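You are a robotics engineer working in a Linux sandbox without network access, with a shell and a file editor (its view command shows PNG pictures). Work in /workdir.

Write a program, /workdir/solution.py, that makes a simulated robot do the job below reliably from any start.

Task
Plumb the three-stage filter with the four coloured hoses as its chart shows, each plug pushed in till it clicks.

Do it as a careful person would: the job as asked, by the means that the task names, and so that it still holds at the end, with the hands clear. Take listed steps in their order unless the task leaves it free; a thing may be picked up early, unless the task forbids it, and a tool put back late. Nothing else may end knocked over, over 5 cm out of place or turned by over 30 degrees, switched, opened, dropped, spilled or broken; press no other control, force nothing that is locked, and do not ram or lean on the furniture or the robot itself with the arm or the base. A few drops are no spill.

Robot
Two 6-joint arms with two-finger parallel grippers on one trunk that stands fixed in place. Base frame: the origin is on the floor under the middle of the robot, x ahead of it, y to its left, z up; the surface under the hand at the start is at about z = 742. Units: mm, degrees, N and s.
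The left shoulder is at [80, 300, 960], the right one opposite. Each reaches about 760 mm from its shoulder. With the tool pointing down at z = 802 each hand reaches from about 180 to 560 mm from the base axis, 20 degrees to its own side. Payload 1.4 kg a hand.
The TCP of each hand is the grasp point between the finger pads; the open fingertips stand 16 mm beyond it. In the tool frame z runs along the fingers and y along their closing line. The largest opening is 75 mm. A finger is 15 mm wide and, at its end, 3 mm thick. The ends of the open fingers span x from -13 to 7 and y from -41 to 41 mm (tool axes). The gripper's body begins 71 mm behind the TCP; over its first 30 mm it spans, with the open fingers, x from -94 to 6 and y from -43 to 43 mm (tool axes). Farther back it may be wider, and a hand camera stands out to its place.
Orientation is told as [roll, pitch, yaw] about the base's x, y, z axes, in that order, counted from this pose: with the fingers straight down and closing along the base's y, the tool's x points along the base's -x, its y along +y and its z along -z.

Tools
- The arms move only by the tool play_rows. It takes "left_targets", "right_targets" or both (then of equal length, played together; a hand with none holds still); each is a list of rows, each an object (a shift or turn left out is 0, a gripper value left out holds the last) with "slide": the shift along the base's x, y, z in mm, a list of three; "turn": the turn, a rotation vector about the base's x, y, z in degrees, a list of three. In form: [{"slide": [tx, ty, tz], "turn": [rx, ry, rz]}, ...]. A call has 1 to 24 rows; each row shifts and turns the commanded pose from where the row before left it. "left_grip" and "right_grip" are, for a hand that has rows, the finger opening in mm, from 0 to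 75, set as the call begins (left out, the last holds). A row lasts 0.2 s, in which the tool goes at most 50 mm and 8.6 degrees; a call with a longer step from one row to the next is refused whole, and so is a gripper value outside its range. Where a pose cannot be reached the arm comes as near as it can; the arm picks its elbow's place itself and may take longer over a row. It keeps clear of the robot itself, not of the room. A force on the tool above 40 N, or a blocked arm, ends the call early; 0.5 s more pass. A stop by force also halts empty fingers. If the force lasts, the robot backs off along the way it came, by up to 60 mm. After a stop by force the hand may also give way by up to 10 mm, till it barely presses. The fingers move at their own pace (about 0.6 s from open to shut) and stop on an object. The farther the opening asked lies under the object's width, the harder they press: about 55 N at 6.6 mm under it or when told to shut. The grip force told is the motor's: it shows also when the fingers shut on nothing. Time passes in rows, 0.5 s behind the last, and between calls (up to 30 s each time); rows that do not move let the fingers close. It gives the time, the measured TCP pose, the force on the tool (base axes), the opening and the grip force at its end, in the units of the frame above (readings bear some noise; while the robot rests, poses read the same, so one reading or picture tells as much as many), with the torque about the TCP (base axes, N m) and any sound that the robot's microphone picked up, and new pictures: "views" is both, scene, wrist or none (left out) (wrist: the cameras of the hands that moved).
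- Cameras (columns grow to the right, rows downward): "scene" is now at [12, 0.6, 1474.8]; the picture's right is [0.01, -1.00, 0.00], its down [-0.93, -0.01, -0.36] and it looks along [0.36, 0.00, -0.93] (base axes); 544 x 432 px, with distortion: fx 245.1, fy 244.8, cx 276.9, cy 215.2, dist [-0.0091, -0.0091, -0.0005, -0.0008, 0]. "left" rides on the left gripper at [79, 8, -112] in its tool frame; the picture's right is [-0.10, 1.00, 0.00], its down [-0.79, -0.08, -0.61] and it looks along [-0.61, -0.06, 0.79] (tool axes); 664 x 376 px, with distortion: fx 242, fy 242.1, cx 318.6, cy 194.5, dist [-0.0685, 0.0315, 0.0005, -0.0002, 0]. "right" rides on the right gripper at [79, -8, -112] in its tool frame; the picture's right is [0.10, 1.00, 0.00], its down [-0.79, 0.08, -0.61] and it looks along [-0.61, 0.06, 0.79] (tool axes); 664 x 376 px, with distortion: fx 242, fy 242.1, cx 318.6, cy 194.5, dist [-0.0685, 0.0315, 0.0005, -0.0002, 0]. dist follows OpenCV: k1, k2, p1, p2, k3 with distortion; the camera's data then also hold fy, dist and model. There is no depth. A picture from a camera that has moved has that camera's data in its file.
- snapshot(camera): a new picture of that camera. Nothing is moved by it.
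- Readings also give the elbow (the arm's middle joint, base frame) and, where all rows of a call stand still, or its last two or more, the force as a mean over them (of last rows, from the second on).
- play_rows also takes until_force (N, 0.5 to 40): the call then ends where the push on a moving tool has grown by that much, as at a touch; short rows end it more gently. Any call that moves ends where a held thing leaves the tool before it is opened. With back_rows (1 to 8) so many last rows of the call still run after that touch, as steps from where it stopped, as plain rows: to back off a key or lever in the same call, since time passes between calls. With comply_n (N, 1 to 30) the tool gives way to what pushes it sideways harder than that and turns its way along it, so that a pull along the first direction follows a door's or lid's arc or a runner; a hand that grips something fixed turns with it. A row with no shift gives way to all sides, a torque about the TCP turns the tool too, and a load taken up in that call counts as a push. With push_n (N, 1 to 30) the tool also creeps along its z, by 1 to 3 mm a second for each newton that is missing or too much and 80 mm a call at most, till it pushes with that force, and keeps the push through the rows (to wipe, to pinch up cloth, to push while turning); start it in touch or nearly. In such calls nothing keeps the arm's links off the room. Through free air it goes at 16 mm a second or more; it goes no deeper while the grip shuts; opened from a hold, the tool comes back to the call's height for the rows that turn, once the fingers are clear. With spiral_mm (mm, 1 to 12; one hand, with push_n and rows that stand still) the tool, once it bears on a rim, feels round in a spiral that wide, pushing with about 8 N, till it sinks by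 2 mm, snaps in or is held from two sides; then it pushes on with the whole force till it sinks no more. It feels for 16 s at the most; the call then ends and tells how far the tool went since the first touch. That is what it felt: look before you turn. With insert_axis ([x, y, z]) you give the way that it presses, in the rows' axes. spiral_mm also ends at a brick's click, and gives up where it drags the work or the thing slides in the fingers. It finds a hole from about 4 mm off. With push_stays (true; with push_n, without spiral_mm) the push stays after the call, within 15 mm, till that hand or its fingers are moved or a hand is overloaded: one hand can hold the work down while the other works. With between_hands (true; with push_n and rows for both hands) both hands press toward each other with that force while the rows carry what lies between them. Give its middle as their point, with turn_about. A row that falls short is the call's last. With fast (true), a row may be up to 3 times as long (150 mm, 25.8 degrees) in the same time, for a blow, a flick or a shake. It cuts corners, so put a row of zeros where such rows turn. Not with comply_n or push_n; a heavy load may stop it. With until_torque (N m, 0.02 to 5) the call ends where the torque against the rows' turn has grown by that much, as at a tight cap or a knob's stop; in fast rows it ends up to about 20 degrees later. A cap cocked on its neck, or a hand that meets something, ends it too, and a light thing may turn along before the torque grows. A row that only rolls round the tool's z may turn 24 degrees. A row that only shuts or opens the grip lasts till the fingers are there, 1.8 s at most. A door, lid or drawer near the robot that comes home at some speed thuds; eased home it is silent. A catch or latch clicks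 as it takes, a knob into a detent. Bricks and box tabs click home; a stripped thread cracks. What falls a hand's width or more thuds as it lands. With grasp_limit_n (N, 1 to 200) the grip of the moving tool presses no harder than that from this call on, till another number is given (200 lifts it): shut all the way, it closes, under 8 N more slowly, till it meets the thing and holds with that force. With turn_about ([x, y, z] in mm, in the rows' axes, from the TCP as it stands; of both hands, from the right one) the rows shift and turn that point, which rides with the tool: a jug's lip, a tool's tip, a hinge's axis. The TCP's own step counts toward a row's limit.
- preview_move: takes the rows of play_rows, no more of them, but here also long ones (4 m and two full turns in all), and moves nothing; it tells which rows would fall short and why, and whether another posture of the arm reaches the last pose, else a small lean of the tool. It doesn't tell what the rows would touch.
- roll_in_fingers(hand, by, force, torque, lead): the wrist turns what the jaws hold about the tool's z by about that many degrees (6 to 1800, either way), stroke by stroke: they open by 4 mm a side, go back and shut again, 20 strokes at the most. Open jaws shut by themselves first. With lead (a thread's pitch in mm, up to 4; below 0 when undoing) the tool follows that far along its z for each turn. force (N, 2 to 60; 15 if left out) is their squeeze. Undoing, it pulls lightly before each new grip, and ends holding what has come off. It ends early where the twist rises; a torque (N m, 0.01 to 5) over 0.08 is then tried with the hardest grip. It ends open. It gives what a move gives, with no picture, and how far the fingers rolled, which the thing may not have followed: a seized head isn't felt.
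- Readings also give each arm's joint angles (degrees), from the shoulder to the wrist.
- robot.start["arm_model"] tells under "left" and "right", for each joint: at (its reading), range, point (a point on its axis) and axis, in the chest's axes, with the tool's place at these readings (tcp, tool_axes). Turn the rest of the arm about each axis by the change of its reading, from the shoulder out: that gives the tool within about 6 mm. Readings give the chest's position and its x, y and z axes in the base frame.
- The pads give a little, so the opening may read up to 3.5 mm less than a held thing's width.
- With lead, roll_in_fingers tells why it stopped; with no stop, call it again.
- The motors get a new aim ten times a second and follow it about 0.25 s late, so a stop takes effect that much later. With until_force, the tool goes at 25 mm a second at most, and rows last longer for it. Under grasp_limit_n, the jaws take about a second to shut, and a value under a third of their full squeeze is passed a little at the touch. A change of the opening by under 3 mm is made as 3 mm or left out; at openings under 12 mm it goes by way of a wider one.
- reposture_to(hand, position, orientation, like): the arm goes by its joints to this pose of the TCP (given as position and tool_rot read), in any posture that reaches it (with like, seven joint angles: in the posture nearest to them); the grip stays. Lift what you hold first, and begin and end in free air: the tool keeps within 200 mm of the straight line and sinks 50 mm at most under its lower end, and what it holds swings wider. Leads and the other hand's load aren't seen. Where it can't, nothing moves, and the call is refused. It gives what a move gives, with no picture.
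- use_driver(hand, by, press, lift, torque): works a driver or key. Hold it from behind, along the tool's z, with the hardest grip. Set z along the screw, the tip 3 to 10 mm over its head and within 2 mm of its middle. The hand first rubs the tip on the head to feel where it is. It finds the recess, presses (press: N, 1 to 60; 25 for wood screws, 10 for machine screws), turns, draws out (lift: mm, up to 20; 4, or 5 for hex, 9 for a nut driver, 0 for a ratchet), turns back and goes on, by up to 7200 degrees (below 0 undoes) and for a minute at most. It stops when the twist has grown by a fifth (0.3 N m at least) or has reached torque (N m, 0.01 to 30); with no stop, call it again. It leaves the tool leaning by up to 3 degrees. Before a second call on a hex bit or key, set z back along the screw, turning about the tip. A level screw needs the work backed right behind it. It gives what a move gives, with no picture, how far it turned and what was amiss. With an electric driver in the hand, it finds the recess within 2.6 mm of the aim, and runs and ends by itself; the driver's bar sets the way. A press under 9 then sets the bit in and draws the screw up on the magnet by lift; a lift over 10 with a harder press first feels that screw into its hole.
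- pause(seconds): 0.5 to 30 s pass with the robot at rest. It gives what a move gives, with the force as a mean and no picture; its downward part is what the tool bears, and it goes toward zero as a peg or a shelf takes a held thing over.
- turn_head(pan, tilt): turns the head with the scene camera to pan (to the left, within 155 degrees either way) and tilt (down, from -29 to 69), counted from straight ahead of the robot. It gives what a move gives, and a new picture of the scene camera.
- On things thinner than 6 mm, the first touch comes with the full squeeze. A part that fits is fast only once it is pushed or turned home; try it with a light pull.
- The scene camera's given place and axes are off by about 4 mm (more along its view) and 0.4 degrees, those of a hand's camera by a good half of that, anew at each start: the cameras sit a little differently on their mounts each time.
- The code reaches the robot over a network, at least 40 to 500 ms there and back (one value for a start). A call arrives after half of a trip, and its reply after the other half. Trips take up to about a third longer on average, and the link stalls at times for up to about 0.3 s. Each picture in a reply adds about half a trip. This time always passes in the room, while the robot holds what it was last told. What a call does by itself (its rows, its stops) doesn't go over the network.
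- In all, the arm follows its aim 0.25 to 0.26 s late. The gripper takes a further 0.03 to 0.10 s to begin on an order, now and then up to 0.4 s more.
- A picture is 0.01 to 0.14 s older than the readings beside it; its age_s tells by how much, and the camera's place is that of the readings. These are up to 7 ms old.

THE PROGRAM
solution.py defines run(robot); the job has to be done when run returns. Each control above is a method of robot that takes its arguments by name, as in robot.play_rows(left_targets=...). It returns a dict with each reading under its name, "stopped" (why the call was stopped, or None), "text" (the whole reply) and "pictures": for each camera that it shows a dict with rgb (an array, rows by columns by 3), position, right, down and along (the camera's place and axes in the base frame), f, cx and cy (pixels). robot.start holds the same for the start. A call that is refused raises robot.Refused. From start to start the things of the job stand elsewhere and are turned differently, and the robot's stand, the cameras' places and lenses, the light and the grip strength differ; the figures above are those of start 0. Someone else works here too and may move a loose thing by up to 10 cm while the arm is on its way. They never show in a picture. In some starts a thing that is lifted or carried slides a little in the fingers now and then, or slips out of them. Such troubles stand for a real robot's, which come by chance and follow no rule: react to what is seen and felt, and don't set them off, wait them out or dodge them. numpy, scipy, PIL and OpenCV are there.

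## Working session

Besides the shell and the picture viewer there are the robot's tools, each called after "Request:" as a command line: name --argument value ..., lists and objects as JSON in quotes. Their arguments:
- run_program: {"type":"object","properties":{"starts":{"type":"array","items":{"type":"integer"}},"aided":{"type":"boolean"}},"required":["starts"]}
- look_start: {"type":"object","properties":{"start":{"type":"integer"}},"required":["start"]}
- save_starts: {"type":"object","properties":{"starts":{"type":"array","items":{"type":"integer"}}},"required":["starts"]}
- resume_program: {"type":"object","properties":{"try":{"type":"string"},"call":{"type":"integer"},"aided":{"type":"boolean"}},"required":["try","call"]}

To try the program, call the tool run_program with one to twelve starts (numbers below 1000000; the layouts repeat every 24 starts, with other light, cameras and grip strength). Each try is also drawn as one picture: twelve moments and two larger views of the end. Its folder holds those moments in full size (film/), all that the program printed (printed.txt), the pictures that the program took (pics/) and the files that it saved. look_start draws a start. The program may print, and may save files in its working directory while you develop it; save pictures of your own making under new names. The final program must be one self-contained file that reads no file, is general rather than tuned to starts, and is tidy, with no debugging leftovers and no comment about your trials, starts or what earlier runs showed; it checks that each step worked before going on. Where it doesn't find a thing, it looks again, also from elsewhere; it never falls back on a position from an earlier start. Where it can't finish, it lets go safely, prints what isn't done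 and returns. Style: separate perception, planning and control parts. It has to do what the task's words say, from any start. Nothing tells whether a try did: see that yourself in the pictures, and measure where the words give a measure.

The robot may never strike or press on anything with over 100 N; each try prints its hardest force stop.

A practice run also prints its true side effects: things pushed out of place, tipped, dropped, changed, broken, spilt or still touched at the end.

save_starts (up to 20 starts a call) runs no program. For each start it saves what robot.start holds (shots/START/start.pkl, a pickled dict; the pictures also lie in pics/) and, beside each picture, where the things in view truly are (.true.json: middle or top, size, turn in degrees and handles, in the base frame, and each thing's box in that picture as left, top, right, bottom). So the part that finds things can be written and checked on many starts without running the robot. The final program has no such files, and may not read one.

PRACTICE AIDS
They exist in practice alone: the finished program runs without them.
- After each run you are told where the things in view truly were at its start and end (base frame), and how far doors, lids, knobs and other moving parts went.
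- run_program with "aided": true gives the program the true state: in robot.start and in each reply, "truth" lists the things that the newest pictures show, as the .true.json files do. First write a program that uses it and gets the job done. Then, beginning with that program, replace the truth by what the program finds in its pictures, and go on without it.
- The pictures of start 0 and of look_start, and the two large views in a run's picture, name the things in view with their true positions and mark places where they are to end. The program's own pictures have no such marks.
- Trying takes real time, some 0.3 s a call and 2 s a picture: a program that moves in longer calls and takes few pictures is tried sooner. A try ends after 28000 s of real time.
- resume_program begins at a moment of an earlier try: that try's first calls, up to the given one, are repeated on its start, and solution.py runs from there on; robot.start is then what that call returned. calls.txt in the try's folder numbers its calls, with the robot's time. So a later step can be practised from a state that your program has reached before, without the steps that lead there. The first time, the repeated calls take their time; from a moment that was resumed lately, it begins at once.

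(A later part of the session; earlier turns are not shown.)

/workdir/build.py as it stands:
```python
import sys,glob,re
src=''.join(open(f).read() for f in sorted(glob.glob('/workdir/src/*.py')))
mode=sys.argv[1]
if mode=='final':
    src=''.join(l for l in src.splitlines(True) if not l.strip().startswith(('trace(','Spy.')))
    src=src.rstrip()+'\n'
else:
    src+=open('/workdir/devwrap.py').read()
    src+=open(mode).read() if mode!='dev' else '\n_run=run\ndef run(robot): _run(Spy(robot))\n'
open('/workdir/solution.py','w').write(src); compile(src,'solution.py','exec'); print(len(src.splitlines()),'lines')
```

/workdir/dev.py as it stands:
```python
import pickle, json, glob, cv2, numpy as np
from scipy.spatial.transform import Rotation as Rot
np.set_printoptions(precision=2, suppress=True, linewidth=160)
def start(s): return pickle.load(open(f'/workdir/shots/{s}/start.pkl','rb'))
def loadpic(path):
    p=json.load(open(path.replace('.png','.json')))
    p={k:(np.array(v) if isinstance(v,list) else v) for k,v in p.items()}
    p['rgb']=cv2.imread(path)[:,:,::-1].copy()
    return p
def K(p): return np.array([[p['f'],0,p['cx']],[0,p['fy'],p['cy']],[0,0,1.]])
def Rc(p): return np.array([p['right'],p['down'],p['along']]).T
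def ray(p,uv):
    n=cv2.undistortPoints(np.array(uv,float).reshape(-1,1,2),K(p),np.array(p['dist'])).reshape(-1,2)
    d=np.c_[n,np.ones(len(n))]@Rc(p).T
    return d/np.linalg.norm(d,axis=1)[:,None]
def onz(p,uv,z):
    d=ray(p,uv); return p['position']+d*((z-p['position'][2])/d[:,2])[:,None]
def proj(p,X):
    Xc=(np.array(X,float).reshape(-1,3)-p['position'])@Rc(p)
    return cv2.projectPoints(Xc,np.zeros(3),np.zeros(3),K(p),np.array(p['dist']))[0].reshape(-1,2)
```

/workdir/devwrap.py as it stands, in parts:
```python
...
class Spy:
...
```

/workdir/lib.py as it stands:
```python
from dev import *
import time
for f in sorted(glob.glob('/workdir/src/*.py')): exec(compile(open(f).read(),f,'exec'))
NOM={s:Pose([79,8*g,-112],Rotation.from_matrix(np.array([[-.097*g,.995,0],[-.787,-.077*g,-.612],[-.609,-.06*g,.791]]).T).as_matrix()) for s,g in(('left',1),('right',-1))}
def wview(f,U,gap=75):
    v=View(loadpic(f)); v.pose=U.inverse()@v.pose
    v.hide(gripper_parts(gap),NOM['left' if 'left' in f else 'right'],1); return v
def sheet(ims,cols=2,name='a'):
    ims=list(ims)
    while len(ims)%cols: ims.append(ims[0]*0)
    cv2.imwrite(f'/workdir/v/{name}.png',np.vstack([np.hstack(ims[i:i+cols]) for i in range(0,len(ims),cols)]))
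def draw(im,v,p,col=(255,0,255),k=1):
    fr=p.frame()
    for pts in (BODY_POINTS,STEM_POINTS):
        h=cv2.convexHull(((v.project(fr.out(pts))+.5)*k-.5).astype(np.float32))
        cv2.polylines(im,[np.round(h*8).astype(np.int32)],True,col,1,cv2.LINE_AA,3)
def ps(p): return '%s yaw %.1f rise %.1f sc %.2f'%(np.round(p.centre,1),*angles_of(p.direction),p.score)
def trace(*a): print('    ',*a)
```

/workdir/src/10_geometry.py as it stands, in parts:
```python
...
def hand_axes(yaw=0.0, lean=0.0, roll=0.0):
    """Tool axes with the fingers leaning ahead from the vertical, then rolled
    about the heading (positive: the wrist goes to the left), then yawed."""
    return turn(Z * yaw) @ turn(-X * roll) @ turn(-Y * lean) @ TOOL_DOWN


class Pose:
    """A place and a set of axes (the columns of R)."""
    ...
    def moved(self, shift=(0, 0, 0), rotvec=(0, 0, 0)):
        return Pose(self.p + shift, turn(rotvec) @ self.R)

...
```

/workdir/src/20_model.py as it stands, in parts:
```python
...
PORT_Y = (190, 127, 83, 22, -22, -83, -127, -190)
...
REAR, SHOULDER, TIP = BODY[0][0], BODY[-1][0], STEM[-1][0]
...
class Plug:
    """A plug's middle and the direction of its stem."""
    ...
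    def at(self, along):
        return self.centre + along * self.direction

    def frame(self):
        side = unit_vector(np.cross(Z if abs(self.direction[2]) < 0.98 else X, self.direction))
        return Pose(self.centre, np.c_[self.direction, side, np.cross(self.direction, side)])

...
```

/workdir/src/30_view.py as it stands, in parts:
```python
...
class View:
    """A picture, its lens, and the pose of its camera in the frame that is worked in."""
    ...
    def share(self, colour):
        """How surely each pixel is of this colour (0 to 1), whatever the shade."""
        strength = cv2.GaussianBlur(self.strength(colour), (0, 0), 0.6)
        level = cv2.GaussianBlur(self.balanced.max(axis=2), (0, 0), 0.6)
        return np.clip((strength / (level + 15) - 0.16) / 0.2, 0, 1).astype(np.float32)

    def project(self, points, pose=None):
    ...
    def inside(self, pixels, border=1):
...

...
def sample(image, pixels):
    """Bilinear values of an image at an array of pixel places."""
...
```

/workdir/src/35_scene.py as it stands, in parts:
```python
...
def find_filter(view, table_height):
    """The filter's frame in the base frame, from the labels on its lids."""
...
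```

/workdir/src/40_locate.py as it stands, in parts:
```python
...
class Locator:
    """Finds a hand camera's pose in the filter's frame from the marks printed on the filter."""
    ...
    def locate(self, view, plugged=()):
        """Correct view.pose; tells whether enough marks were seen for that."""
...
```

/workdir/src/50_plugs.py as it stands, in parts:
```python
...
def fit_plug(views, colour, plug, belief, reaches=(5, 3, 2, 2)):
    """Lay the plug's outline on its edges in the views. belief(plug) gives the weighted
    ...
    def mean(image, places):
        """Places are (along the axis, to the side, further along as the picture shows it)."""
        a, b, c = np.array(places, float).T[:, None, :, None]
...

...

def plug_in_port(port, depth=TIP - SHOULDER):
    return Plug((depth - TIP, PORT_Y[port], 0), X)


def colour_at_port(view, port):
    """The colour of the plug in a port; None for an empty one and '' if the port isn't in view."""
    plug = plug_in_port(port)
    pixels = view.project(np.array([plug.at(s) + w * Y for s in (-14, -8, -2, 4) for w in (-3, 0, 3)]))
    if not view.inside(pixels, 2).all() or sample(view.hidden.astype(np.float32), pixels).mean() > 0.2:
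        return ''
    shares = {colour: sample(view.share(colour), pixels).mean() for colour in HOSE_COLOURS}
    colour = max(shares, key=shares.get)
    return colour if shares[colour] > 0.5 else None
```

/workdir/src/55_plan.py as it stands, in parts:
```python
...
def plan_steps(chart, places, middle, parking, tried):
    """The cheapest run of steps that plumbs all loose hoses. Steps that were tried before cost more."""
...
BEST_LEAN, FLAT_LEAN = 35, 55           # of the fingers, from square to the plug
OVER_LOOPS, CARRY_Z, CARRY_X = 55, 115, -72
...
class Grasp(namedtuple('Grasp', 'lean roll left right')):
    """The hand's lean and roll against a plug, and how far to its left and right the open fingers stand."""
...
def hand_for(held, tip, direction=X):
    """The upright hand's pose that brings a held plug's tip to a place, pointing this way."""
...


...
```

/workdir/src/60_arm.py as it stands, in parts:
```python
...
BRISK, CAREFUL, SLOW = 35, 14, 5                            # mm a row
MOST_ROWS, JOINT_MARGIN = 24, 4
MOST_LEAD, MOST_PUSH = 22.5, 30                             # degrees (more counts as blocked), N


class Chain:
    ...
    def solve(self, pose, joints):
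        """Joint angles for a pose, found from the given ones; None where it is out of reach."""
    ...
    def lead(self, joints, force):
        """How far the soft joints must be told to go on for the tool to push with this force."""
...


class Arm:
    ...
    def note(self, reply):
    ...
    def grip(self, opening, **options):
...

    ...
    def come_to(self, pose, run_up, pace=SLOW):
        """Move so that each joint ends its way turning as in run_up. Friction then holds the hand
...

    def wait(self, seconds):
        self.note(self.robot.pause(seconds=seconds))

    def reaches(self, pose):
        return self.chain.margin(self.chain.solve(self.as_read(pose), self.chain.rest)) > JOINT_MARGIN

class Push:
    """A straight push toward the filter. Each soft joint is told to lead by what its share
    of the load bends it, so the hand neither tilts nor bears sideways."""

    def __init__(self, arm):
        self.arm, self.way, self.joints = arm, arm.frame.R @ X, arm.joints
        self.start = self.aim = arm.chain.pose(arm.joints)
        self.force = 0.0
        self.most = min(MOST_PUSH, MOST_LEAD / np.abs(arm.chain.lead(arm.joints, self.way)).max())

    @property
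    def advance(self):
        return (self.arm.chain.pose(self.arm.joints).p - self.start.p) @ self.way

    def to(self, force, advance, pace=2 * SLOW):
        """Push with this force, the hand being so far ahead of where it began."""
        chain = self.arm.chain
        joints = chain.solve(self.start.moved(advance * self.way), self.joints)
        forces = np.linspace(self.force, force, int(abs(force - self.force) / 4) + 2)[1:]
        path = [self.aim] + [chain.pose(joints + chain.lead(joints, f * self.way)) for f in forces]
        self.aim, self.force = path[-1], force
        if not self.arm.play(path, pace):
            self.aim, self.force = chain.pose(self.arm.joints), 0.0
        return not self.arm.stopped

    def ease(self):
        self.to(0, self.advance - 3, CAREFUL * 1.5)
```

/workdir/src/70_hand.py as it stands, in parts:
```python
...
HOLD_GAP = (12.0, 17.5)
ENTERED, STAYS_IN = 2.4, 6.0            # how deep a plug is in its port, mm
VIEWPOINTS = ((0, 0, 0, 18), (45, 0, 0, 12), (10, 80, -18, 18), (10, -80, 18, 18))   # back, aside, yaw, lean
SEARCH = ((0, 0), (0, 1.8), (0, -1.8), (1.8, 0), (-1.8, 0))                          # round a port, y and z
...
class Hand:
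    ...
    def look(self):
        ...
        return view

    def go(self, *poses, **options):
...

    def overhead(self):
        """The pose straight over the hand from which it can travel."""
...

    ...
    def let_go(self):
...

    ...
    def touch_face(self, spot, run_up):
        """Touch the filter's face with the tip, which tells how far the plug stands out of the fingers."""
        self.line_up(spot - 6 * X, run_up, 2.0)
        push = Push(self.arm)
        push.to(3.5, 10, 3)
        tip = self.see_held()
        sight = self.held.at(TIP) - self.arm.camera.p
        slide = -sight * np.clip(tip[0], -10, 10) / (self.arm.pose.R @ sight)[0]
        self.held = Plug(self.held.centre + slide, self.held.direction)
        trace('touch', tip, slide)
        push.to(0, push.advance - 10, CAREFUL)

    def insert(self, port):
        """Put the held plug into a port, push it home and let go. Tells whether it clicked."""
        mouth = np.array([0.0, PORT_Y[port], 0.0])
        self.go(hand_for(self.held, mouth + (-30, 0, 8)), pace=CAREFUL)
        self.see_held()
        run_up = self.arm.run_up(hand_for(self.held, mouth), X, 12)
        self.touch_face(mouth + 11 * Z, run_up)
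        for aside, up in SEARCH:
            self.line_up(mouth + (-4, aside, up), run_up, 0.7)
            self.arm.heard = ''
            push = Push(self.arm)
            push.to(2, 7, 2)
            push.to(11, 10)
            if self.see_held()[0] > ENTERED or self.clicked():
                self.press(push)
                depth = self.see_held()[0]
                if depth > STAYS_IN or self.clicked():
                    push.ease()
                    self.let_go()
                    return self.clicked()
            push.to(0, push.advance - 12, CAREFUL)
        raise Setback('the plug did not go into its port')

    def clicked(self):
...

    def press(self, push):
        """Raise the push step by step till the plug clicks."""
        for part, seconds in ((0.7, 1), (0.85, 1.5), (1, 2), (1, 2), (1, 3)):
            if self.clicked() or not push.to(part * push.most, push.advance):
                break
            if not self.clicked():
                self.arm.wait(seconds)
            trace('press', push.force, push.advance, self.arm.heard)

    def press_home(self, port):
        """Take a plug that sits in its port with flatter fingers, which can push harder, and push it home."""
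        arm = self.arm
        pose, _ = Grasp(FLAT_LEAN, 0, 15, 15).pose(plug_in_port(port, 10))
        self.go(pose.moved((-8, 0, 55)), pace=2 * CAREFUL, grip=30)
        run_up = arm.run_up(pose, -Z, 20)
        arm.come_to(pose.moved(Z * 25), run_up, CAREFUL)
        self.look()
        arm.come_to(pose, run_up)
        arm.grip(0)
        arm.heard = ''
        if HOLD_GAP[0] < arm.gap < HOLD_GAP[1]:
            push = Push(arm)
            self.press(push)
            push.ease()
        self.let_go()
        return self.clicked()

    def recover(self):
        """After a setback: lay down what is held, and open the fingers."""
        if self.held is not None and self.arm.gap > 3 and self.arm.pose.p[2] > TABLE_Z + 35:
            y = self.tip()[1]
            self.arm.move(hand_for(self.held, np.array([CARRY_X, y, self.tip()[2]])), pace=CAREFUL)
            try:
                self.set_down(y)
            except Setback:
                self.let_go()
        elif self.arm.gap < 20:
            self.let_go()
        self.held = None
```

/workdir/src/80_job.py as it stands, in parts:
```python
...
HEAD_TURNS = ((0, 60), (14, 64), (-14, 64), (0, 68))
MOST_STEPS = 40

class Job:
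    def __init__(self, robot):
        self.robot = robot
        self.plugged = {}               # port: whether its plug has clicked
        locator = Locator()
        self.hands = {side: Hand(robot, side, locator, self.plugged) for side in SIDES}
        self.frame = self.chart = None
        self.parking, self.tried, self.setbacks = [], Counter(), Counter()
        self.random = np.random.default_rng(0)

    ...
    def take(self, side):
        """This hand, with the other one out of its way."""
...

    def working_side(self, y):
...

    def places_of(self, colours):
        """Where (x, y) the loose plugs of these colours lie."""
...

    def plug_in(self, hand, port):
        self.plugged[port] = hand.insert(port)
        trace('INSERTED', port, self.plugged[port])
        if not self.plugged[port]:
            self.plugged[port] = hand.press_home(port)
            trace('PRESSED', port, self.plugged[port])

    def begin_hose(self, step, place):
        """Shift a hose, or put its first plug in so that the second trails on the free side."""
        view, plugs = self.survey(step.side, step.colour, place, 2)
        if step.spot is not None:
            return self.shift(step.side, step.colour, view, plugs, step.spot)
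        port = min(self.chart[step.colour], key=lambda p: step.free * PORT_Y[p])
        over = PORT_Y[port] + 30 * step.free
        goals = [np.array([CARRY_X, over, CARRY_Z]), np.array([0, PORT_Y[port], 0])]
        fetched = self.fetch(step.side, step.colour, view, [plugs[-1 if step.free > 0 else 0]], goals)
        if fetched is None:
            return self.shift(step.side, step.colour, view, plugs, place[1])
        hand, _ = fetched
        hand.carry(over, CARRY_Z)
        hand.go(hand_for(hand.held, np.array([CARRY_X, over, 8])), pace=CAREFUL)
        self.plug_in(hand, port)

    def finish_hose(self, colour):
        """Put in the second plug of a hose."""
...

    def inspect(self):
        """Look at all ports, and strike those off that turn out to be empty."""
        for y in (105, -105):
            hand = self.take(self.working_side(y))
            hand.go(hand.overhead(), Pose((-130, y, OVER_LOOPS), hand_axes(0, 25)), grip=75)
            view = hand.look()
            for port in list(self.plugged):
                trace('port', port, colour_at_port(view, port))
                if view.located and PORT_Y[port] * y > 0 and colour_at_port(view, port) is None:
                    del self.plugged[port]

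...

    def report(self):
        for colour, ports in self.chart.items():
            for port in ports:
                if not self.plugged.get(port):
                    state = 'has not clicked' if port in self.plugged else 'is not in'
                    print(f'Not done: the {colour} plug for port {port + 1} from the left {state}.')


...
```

```bash
cd /workdir; ls runs/011_start4/pics | tail -12; cat > t20.py <<'E'
from lib import *
import sys
U=Pose([480.7,9,869.5],np.eye(3)); st=start(4); U=find_filter(View(st['pictures']['scene']),742)
L=Locator(); ims=[]
for f in sorted(glob.glob('runs/011_start4/pics/*.png'))[-2:]:
    v=wview(f,U); print(f,L.locate(v,range(8)),len(v.marks)); im=cv2.resize(v.rgb[:,:,::-1],None,fx=2,fy=2,interpolation=cv2.INTER_CUBIC)
    for port in range(8):
        c=['red','yellow','green','blue'][port//2]
        e=plug_in_port(port)
        p=fit_plug([v],c,e,lambda p:np.r_[(p.at(SHOULDER)-e.at(SHOULDER))/(5,.5,.5),(p.direction-X)/.04],(4,3,2,2))
        print(port,colour_at_port(v,port),np.round(p.at(TIP)-(0,PORT_Y[port],0),1),ps(p)); draw(im,v,e,k=2)
    ims.append(im[::-1,::-1].copy())
sheet(ims,1)
E
python t20.py
```

```text
456_left.json
456_left.png
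459_left.json
459_left.png
466_left.json
466_left.png
472_left.json
472_left.png
484_left.json
484_left.png
488_right.json
488_right.png
runs/011_start4/pics/484_left.png True 11
0  [13.  0.  0.] [ -9.5 190.    0. ] yaw 0.0 rise 0.0 sc 0.00
1 red [14.   0.1 -0.3] [ -8.5 127.1   0.3] yaw -0.2 rise -1.4 sc 1.00
2 yellow [14.8  0.1 -0.4] [-7.7 83.1  0.4] yaw 0.1 rise -2.0 sc 1.00
3  [13.  0.  0.] [-9.5 22.   0. ] yaw 0.0 rise 0.0 sc 0.00
4 green [14.5 -0.1  0. ] [ -8.  -22.1   0.3] yaw 0.1 rise -0.7 sc 1.00
5 green [13.7 -0.1  0.2] [ -8.8 -83.2   0.3] yaw 0.1 rise -0.3 sc 0.86
6 blue [13.9 -0.5  0. ] [  -8.6 -127.1    0.5] yaw -1.1 rise -1.2 sc 0.85
7 blue [12.8 -0.9  0.4] [  -9.6 -189.9    0.3] yaw -2.4 rise 0.4 sc 0.71
runs/011_start4/pics/488_right.png True 10
0 red [10.9  0.7  0.3] [-11.6 189.9  -0. ] yaw 1.9 rise 0.9 sc 0.84
1 red [14.   0.5  0.2] [ -8.5 127.    0.4] yaw 1.3 rise -0.6 sc 0.84
2 yellow [14.2  0.3 -0.1] [-8.3 83.3  0.8] yaw -0.1 rise -2.1 sc 0.87
3 yellow [14.   0.3 -0.1] [-8.5 22.   0.1] yaw 0.9 rise -0.5 sc 1.00
4  [13.  0.  0.] [ -9.5 -22.    0. ] yaw 0.0 rise 0.0 sc 0.00
5 green [13.7 -0.  -0.1] [ -8.8 -83.    0.1] yaw 0.1 rise -0.5 sc 1.00
6 blue [13.6  0.2 -0.3] [  -8.9 -126.8    0.1] yaw 0.0 rise -1.1 sc 1.00
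7  [13.  0.  0.] [  -9.5 -190.     0. ] yaw 0.0 rise 0.0 sc 0.00
```

View /workdir/v/a.png

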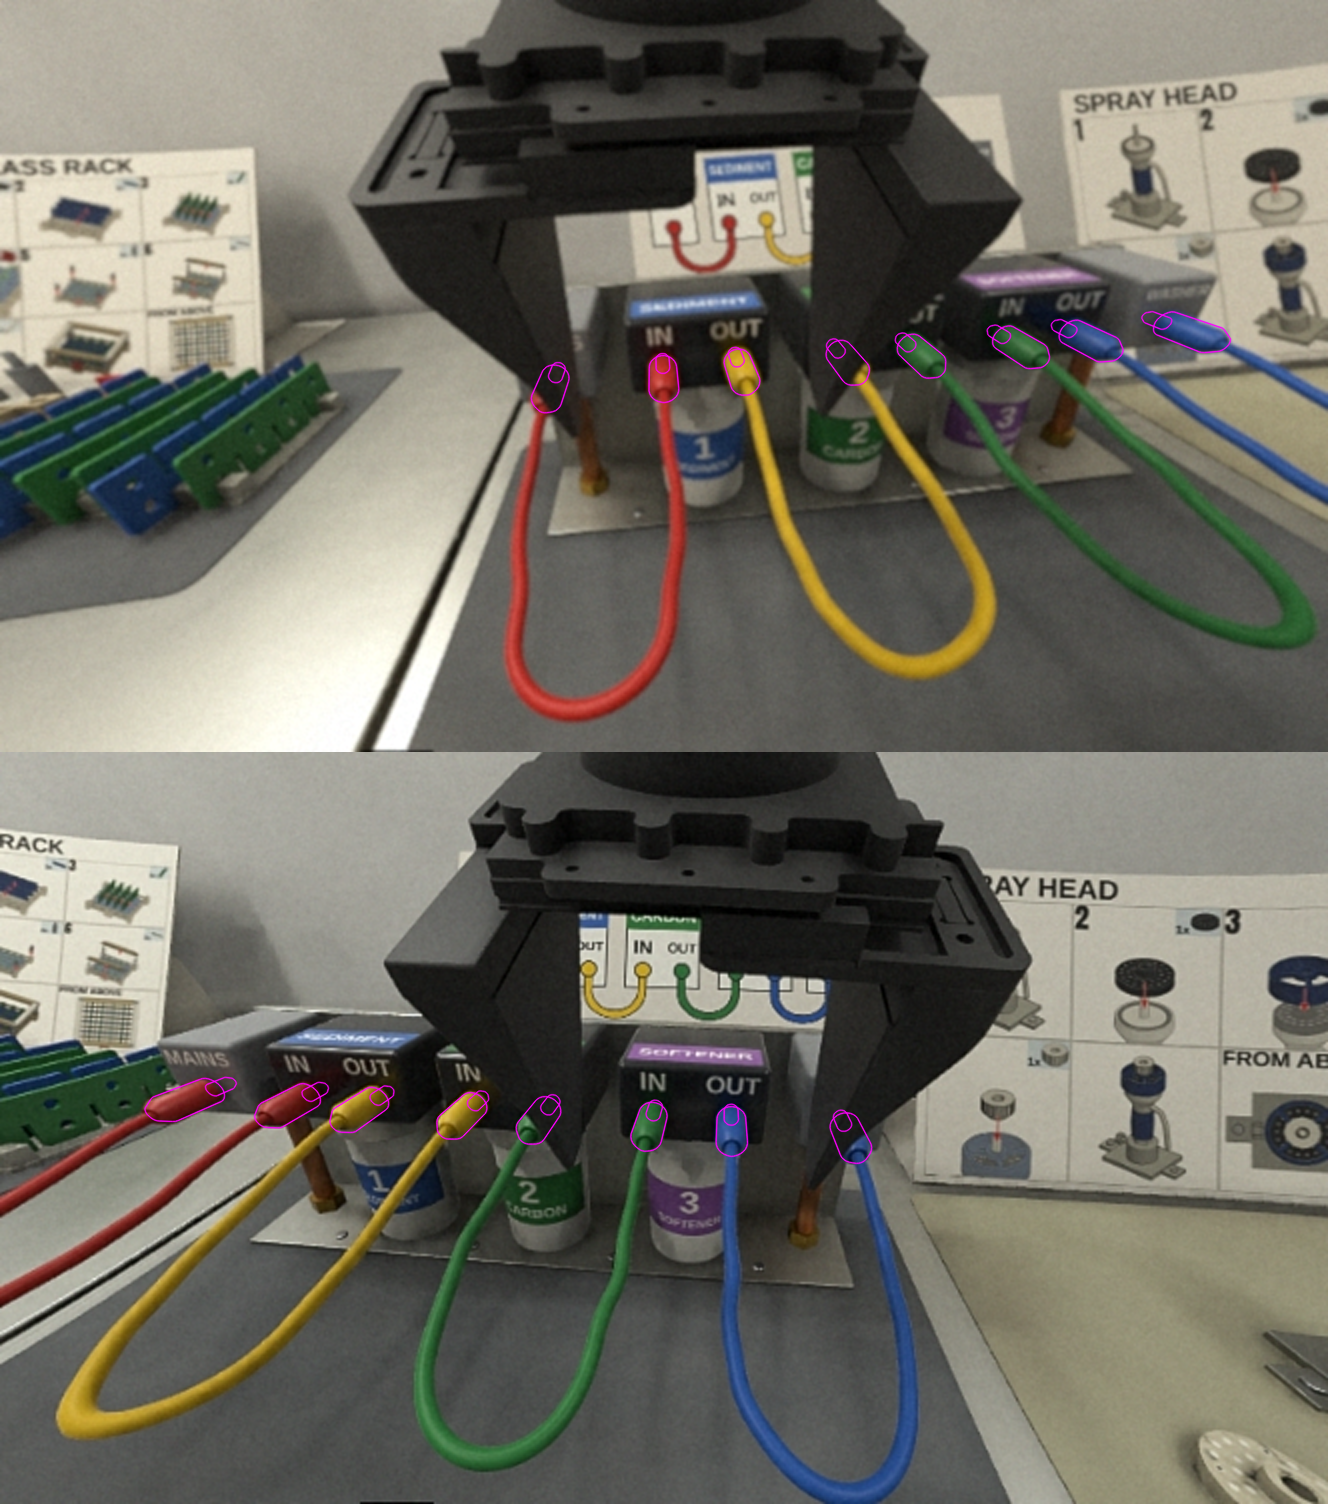

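```bash
cd /workdir; cat > ed.py <<'E'
def sub(f,a,b):
    f='/workdir/src/'+f; s=open(f).read(); assert s.count(a)==1,(f,s.count(a),a); open(f,'w').write(s.replace(a,b))
def between(f,a,b,new):
    f='/workdir/src/'+f; s=open(f).read(); i=s.index(a); j=s.index(b,i) if b else len(s); open(f,'w').write(s[:i]+new+s[j:])
E
python - <<'E'
from ed import *
sub('60_arm.py','MOST_LEAD, MOST_PUSH = 22.5, 30                             # degrees (more counts as blocked), N\n','')
between('60_arm.py','class Push',None,'''class Push:
    """A straight push toward the filter. Each soft joint is told to lead by what its share
    of the load bends it, so the hand neither tilts nor bears sideways."""

    def __init__(self, arm):
        self.arm, self.way, self.joints = arm, arm.frame.R @ X, arm.joints
        self.start = self.aim = arm.chain.pose(arm.joints)
        self.force = 0.0

    @property
    def advance(self):
        return (self.arm.chain.pose(self.arm.joints).p - self.start.p) @ self.way

    def ramp(self, start, end):
        return list(np.linspace(start, end, int(abs(end - start) / 4.5) + 2)[1:])

    def play(self, forces, advance, pace):
        chain = self.arm.chain
        joints = chain.solve(self.start.moved(advance * self.way), self.joints)
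        path = [self.aim] + [chain.pose(joints + chain.lead(joints, force * self.way)) for force in forces]
        self.aim, self.force = path[-1], forces[-1]
        if not self.arm.play(path, pace):
            self.aim, self.force = chain.pose(self.arm.joints), 0.0

    def to(self, force, advance, pace=2 * SLOW):
        """Push with this force, the hand being so far ahead of where it began."""
        self.play(self.ramp(self.force, force), advance, pace)

    def thrust(self, force):
        """Push hard for two seconds. The push is let off within the call, or the arm counts as blocked."""
        self.play(self.ramp(self.force, force) + [force] * 10 + self.ramp(force, 8), self.advance, 45)

    def ease(self, back):
        self.to(0, self.advance - back, CAREFUL)
''')
sub('60_arm.py','''    def wait(self, seconds):
        self.note(self.robot.pause(seconds=seconds))

''','')
between('50_plugs.py','def plug_in_port',None,'''def plug_in_port(port, depth=TIP - SHOULDER):
    return Plug((depth - TIP, PORT_Y[port], 0), X)


def depth_in_port(view, colour, port):
    """How deep a plug of this colour is in a port: 0 where there is none, None where the view doesn't tell."""
    home = plug_in_port(port)
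    pixels = view.project(np.array([home.at(s) + w * Y for s in (-16, -9, -2, 4) for w in (-3, 0, 3)]))
    if not view.located or not view.inside(pixels, 6).all() or sample(view.hidden.astype(np.float32), pixels).any():
        return None
    if sample(view.share(colour), pixels).mean() < 0.4:
        return 0.0
    belief = lambda p: np.r_[(p.at(SHOULDER) - home.at(SHOULDER)) / (5, 0.5, 0.5), (p.direction - X) / 0.04]
    plug = fit_plug([view], colour, home, belief)
    return plug.at(TIP)[0] if plug.score > 0.5 else None
''')
sub('70_hand.py','''ENTERED, STAYS_IN = 2.4, 6.0            # how deep a plug is in its port, mm
''','''ENTERED, STAYS_IN, HOME = 2.4, 6.0, 12.0    # how deep a plug is in its port, mm
THRUSTS = (17, 22, 26, 28.5, 31)            # N
''')
sub('70_hand.py','push.to(0, push.advance - 10, CAREFUL)','push.ease(10)')
sub('70_hand.py','push.to(0, push.advance - 12, CAREFUL)','push.ease(12)')
sub('70_hand.py','''                    push.ease()
                    self.let_go()''','''                    push.ease(3)
                    self.let_go()''')
sub('70_hand.py','push.to(11, 10)','push.to(10, 10)')
sub('70_hand.py','run_up, 0.7)','run_up, 0.9)')
between('70_hand.py','    def press(self, push)','    def recover','''    def press(self, push):
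        """Push harder and harder till the plug clicks."""
        for force in THRUSTS:
            if not self.clicked():
                push.thrust(force)
                trace('press', force, push.advance, self.arm.heard)

    def press_home(self, port):
        """Take a plug that sits in its port anew, with flatter fingers, and push it home.
        Tells whether it clicked; None if there was no plug."""
        arm = self.arm
        pose, _ = Grasp(FLAT_LEAN, 0, 15, 15).pose(plug_in_port(port, 10))
        self.go(self.overhead(), pose.moved((-8, 0, OVER_LOOPS)), grip=30)
        run_up = arm.run_up(pose, -Z, 20)
        arm.come_to(pose.moved(Z * 35), run_up, CAREFUL)
        self.look()
        arm.come_to(pose, run_up)
        arm.grip(0)
        arm.heard = ''
        holds = HOLD_GAP[0] < arm.gap < HOLD_GAP[1]
        if holds:
            push = Push(arm)
            self.press(push)
            push.ease(3)
        self.let_go()
        return self.clicked() if holds else None

''')
between('80_job.py','    def plug_in(self','    def begin_hose','')
sub('80_job.py','''        hand.go(hand_for(hand.held, np.array([CARRY_X, over, 8])), pace=CAREFUL)
        self.plug_in(hand, port)''','''        hand.go(hand_for(hand.held, np.array([CARRY_X, over, 8])), pace=CAREFUL)
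        self.plugged[port] = hand.insert(port)
        trace('INSERTED', port, self.plugged[port])''')
sub('80_job.py','''        self.plug_in(hand, port)''','''        self.plugged[port] = hand.insert(port)
        trace('INSERTED', port, self.plugged[port])''')
between('80_job.py','    def inspect','    def report','''    def press_again(self, port):
        self.pressed[port] += 1
        self.plugged[port] = self.take(self.working_side(PORT_Y[port])).press_home(port)
        trace('PRESSED', port, self.plugged[port])
        if self.plugged[port] is None:
            del self.plugged[port]

    def inspect(self):
        """Measure how deep each plug sits, and strike off what turns out not to be done."""
        depths = {port: [] for port in self.plugged}
        for y in (105, -105):
            hand = self.take(self.working_side(y))
            hand.go(hand.overhead(), Pose((-70, y, OVER_LOOPS + 15), hand_axes(0, 25)), grip=75)
            view = hand.look()
            for colour, ports in self.chart.items():
                for port in ports:
                    depth = depth_in_port(view, colour, port) if abs(PORT_Y[port] - y) < 200 else None
                    depths[port] += [] if depth is None else [depth]
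        trace('depths', {port: np.round(d, 1).tolist() for port, d in depths.items()})
        for port, seen in depths.items():
            if seen and max(seen) == 0:
                del self.plugged[port]
            elif seen and max(seen) < HOME:
                self.plugged[port] = False

    def filled(self, colour):
        return sum(port in self.plugged for port in self.chart[colour])

    def unclicked(self):
        return [port for port, clicked in self.plugged.items() if not clicked and self.pressed[port] < MOST_PRESSES]

    def work(self):
        for _ in range(MOST_STEPS):
            colour = next((c for c in self.chart if self.filled(c) == 1), None)
            loose = [c for c in self.chart if self.filled(c) == 0]
            try:
                if self.unclicked():
                    self.press_again(self.unclicked()[0])
                elif colour:
                    Spy.colour = colour
                    self.finish_hose(colour)
                elif loose:
                    places = self.places_of(loose)
                    step = plan_steps(self.chart, {c: float(p[1]) for c, p in places.items()},
                                      self.frame.p[1], self.parking, self.tried)[0]
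                    colour = step.colour
                    Spy.colour = colour
                    self.tried[step] += 1
                    self.begin_hose(step, places[colour])
                else:
                    self.inspect()
                    if len(self.plugged) == len(PORT_Y) and not self.unclicked():
                        return
                self.setbacks[colour] = 0
            except Setback as setback:
                print(f'Trying again: {setback}.')
                self.setbacks[colour] += 1
                for hand in self.hands.values():
                    hand.recover()

''')
sub('80_job.py','MOST_STEPS = 40','MOST_STEPS, MOST_PRESSES = 40, 3')
sub('80_job.py','''        self.parking, self.tried, self.setbacks = [], Counter(), Counter()
''','''        self.parking = []
        self.tried, self.setbacks, self.pressed = Counter(), Counter(), Counter()
''')
E
cat > sumr.sh <<'E'
#!/bin/bash
for d in "$@"; do echo "== $d"; grep -nE "INSERTED|PRESSED|Trying|press |grasp |stopped|depths|Not done|Error|thud|short" $d/printed.txt | sed -E 's/Grasp\(lean=//; s/roll=|left=|right=//g; s/ +/ /g' | cut -c1-170; done
E
chmod +x sumr.sh; python build.py dev
```

```text
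1605 lines
```

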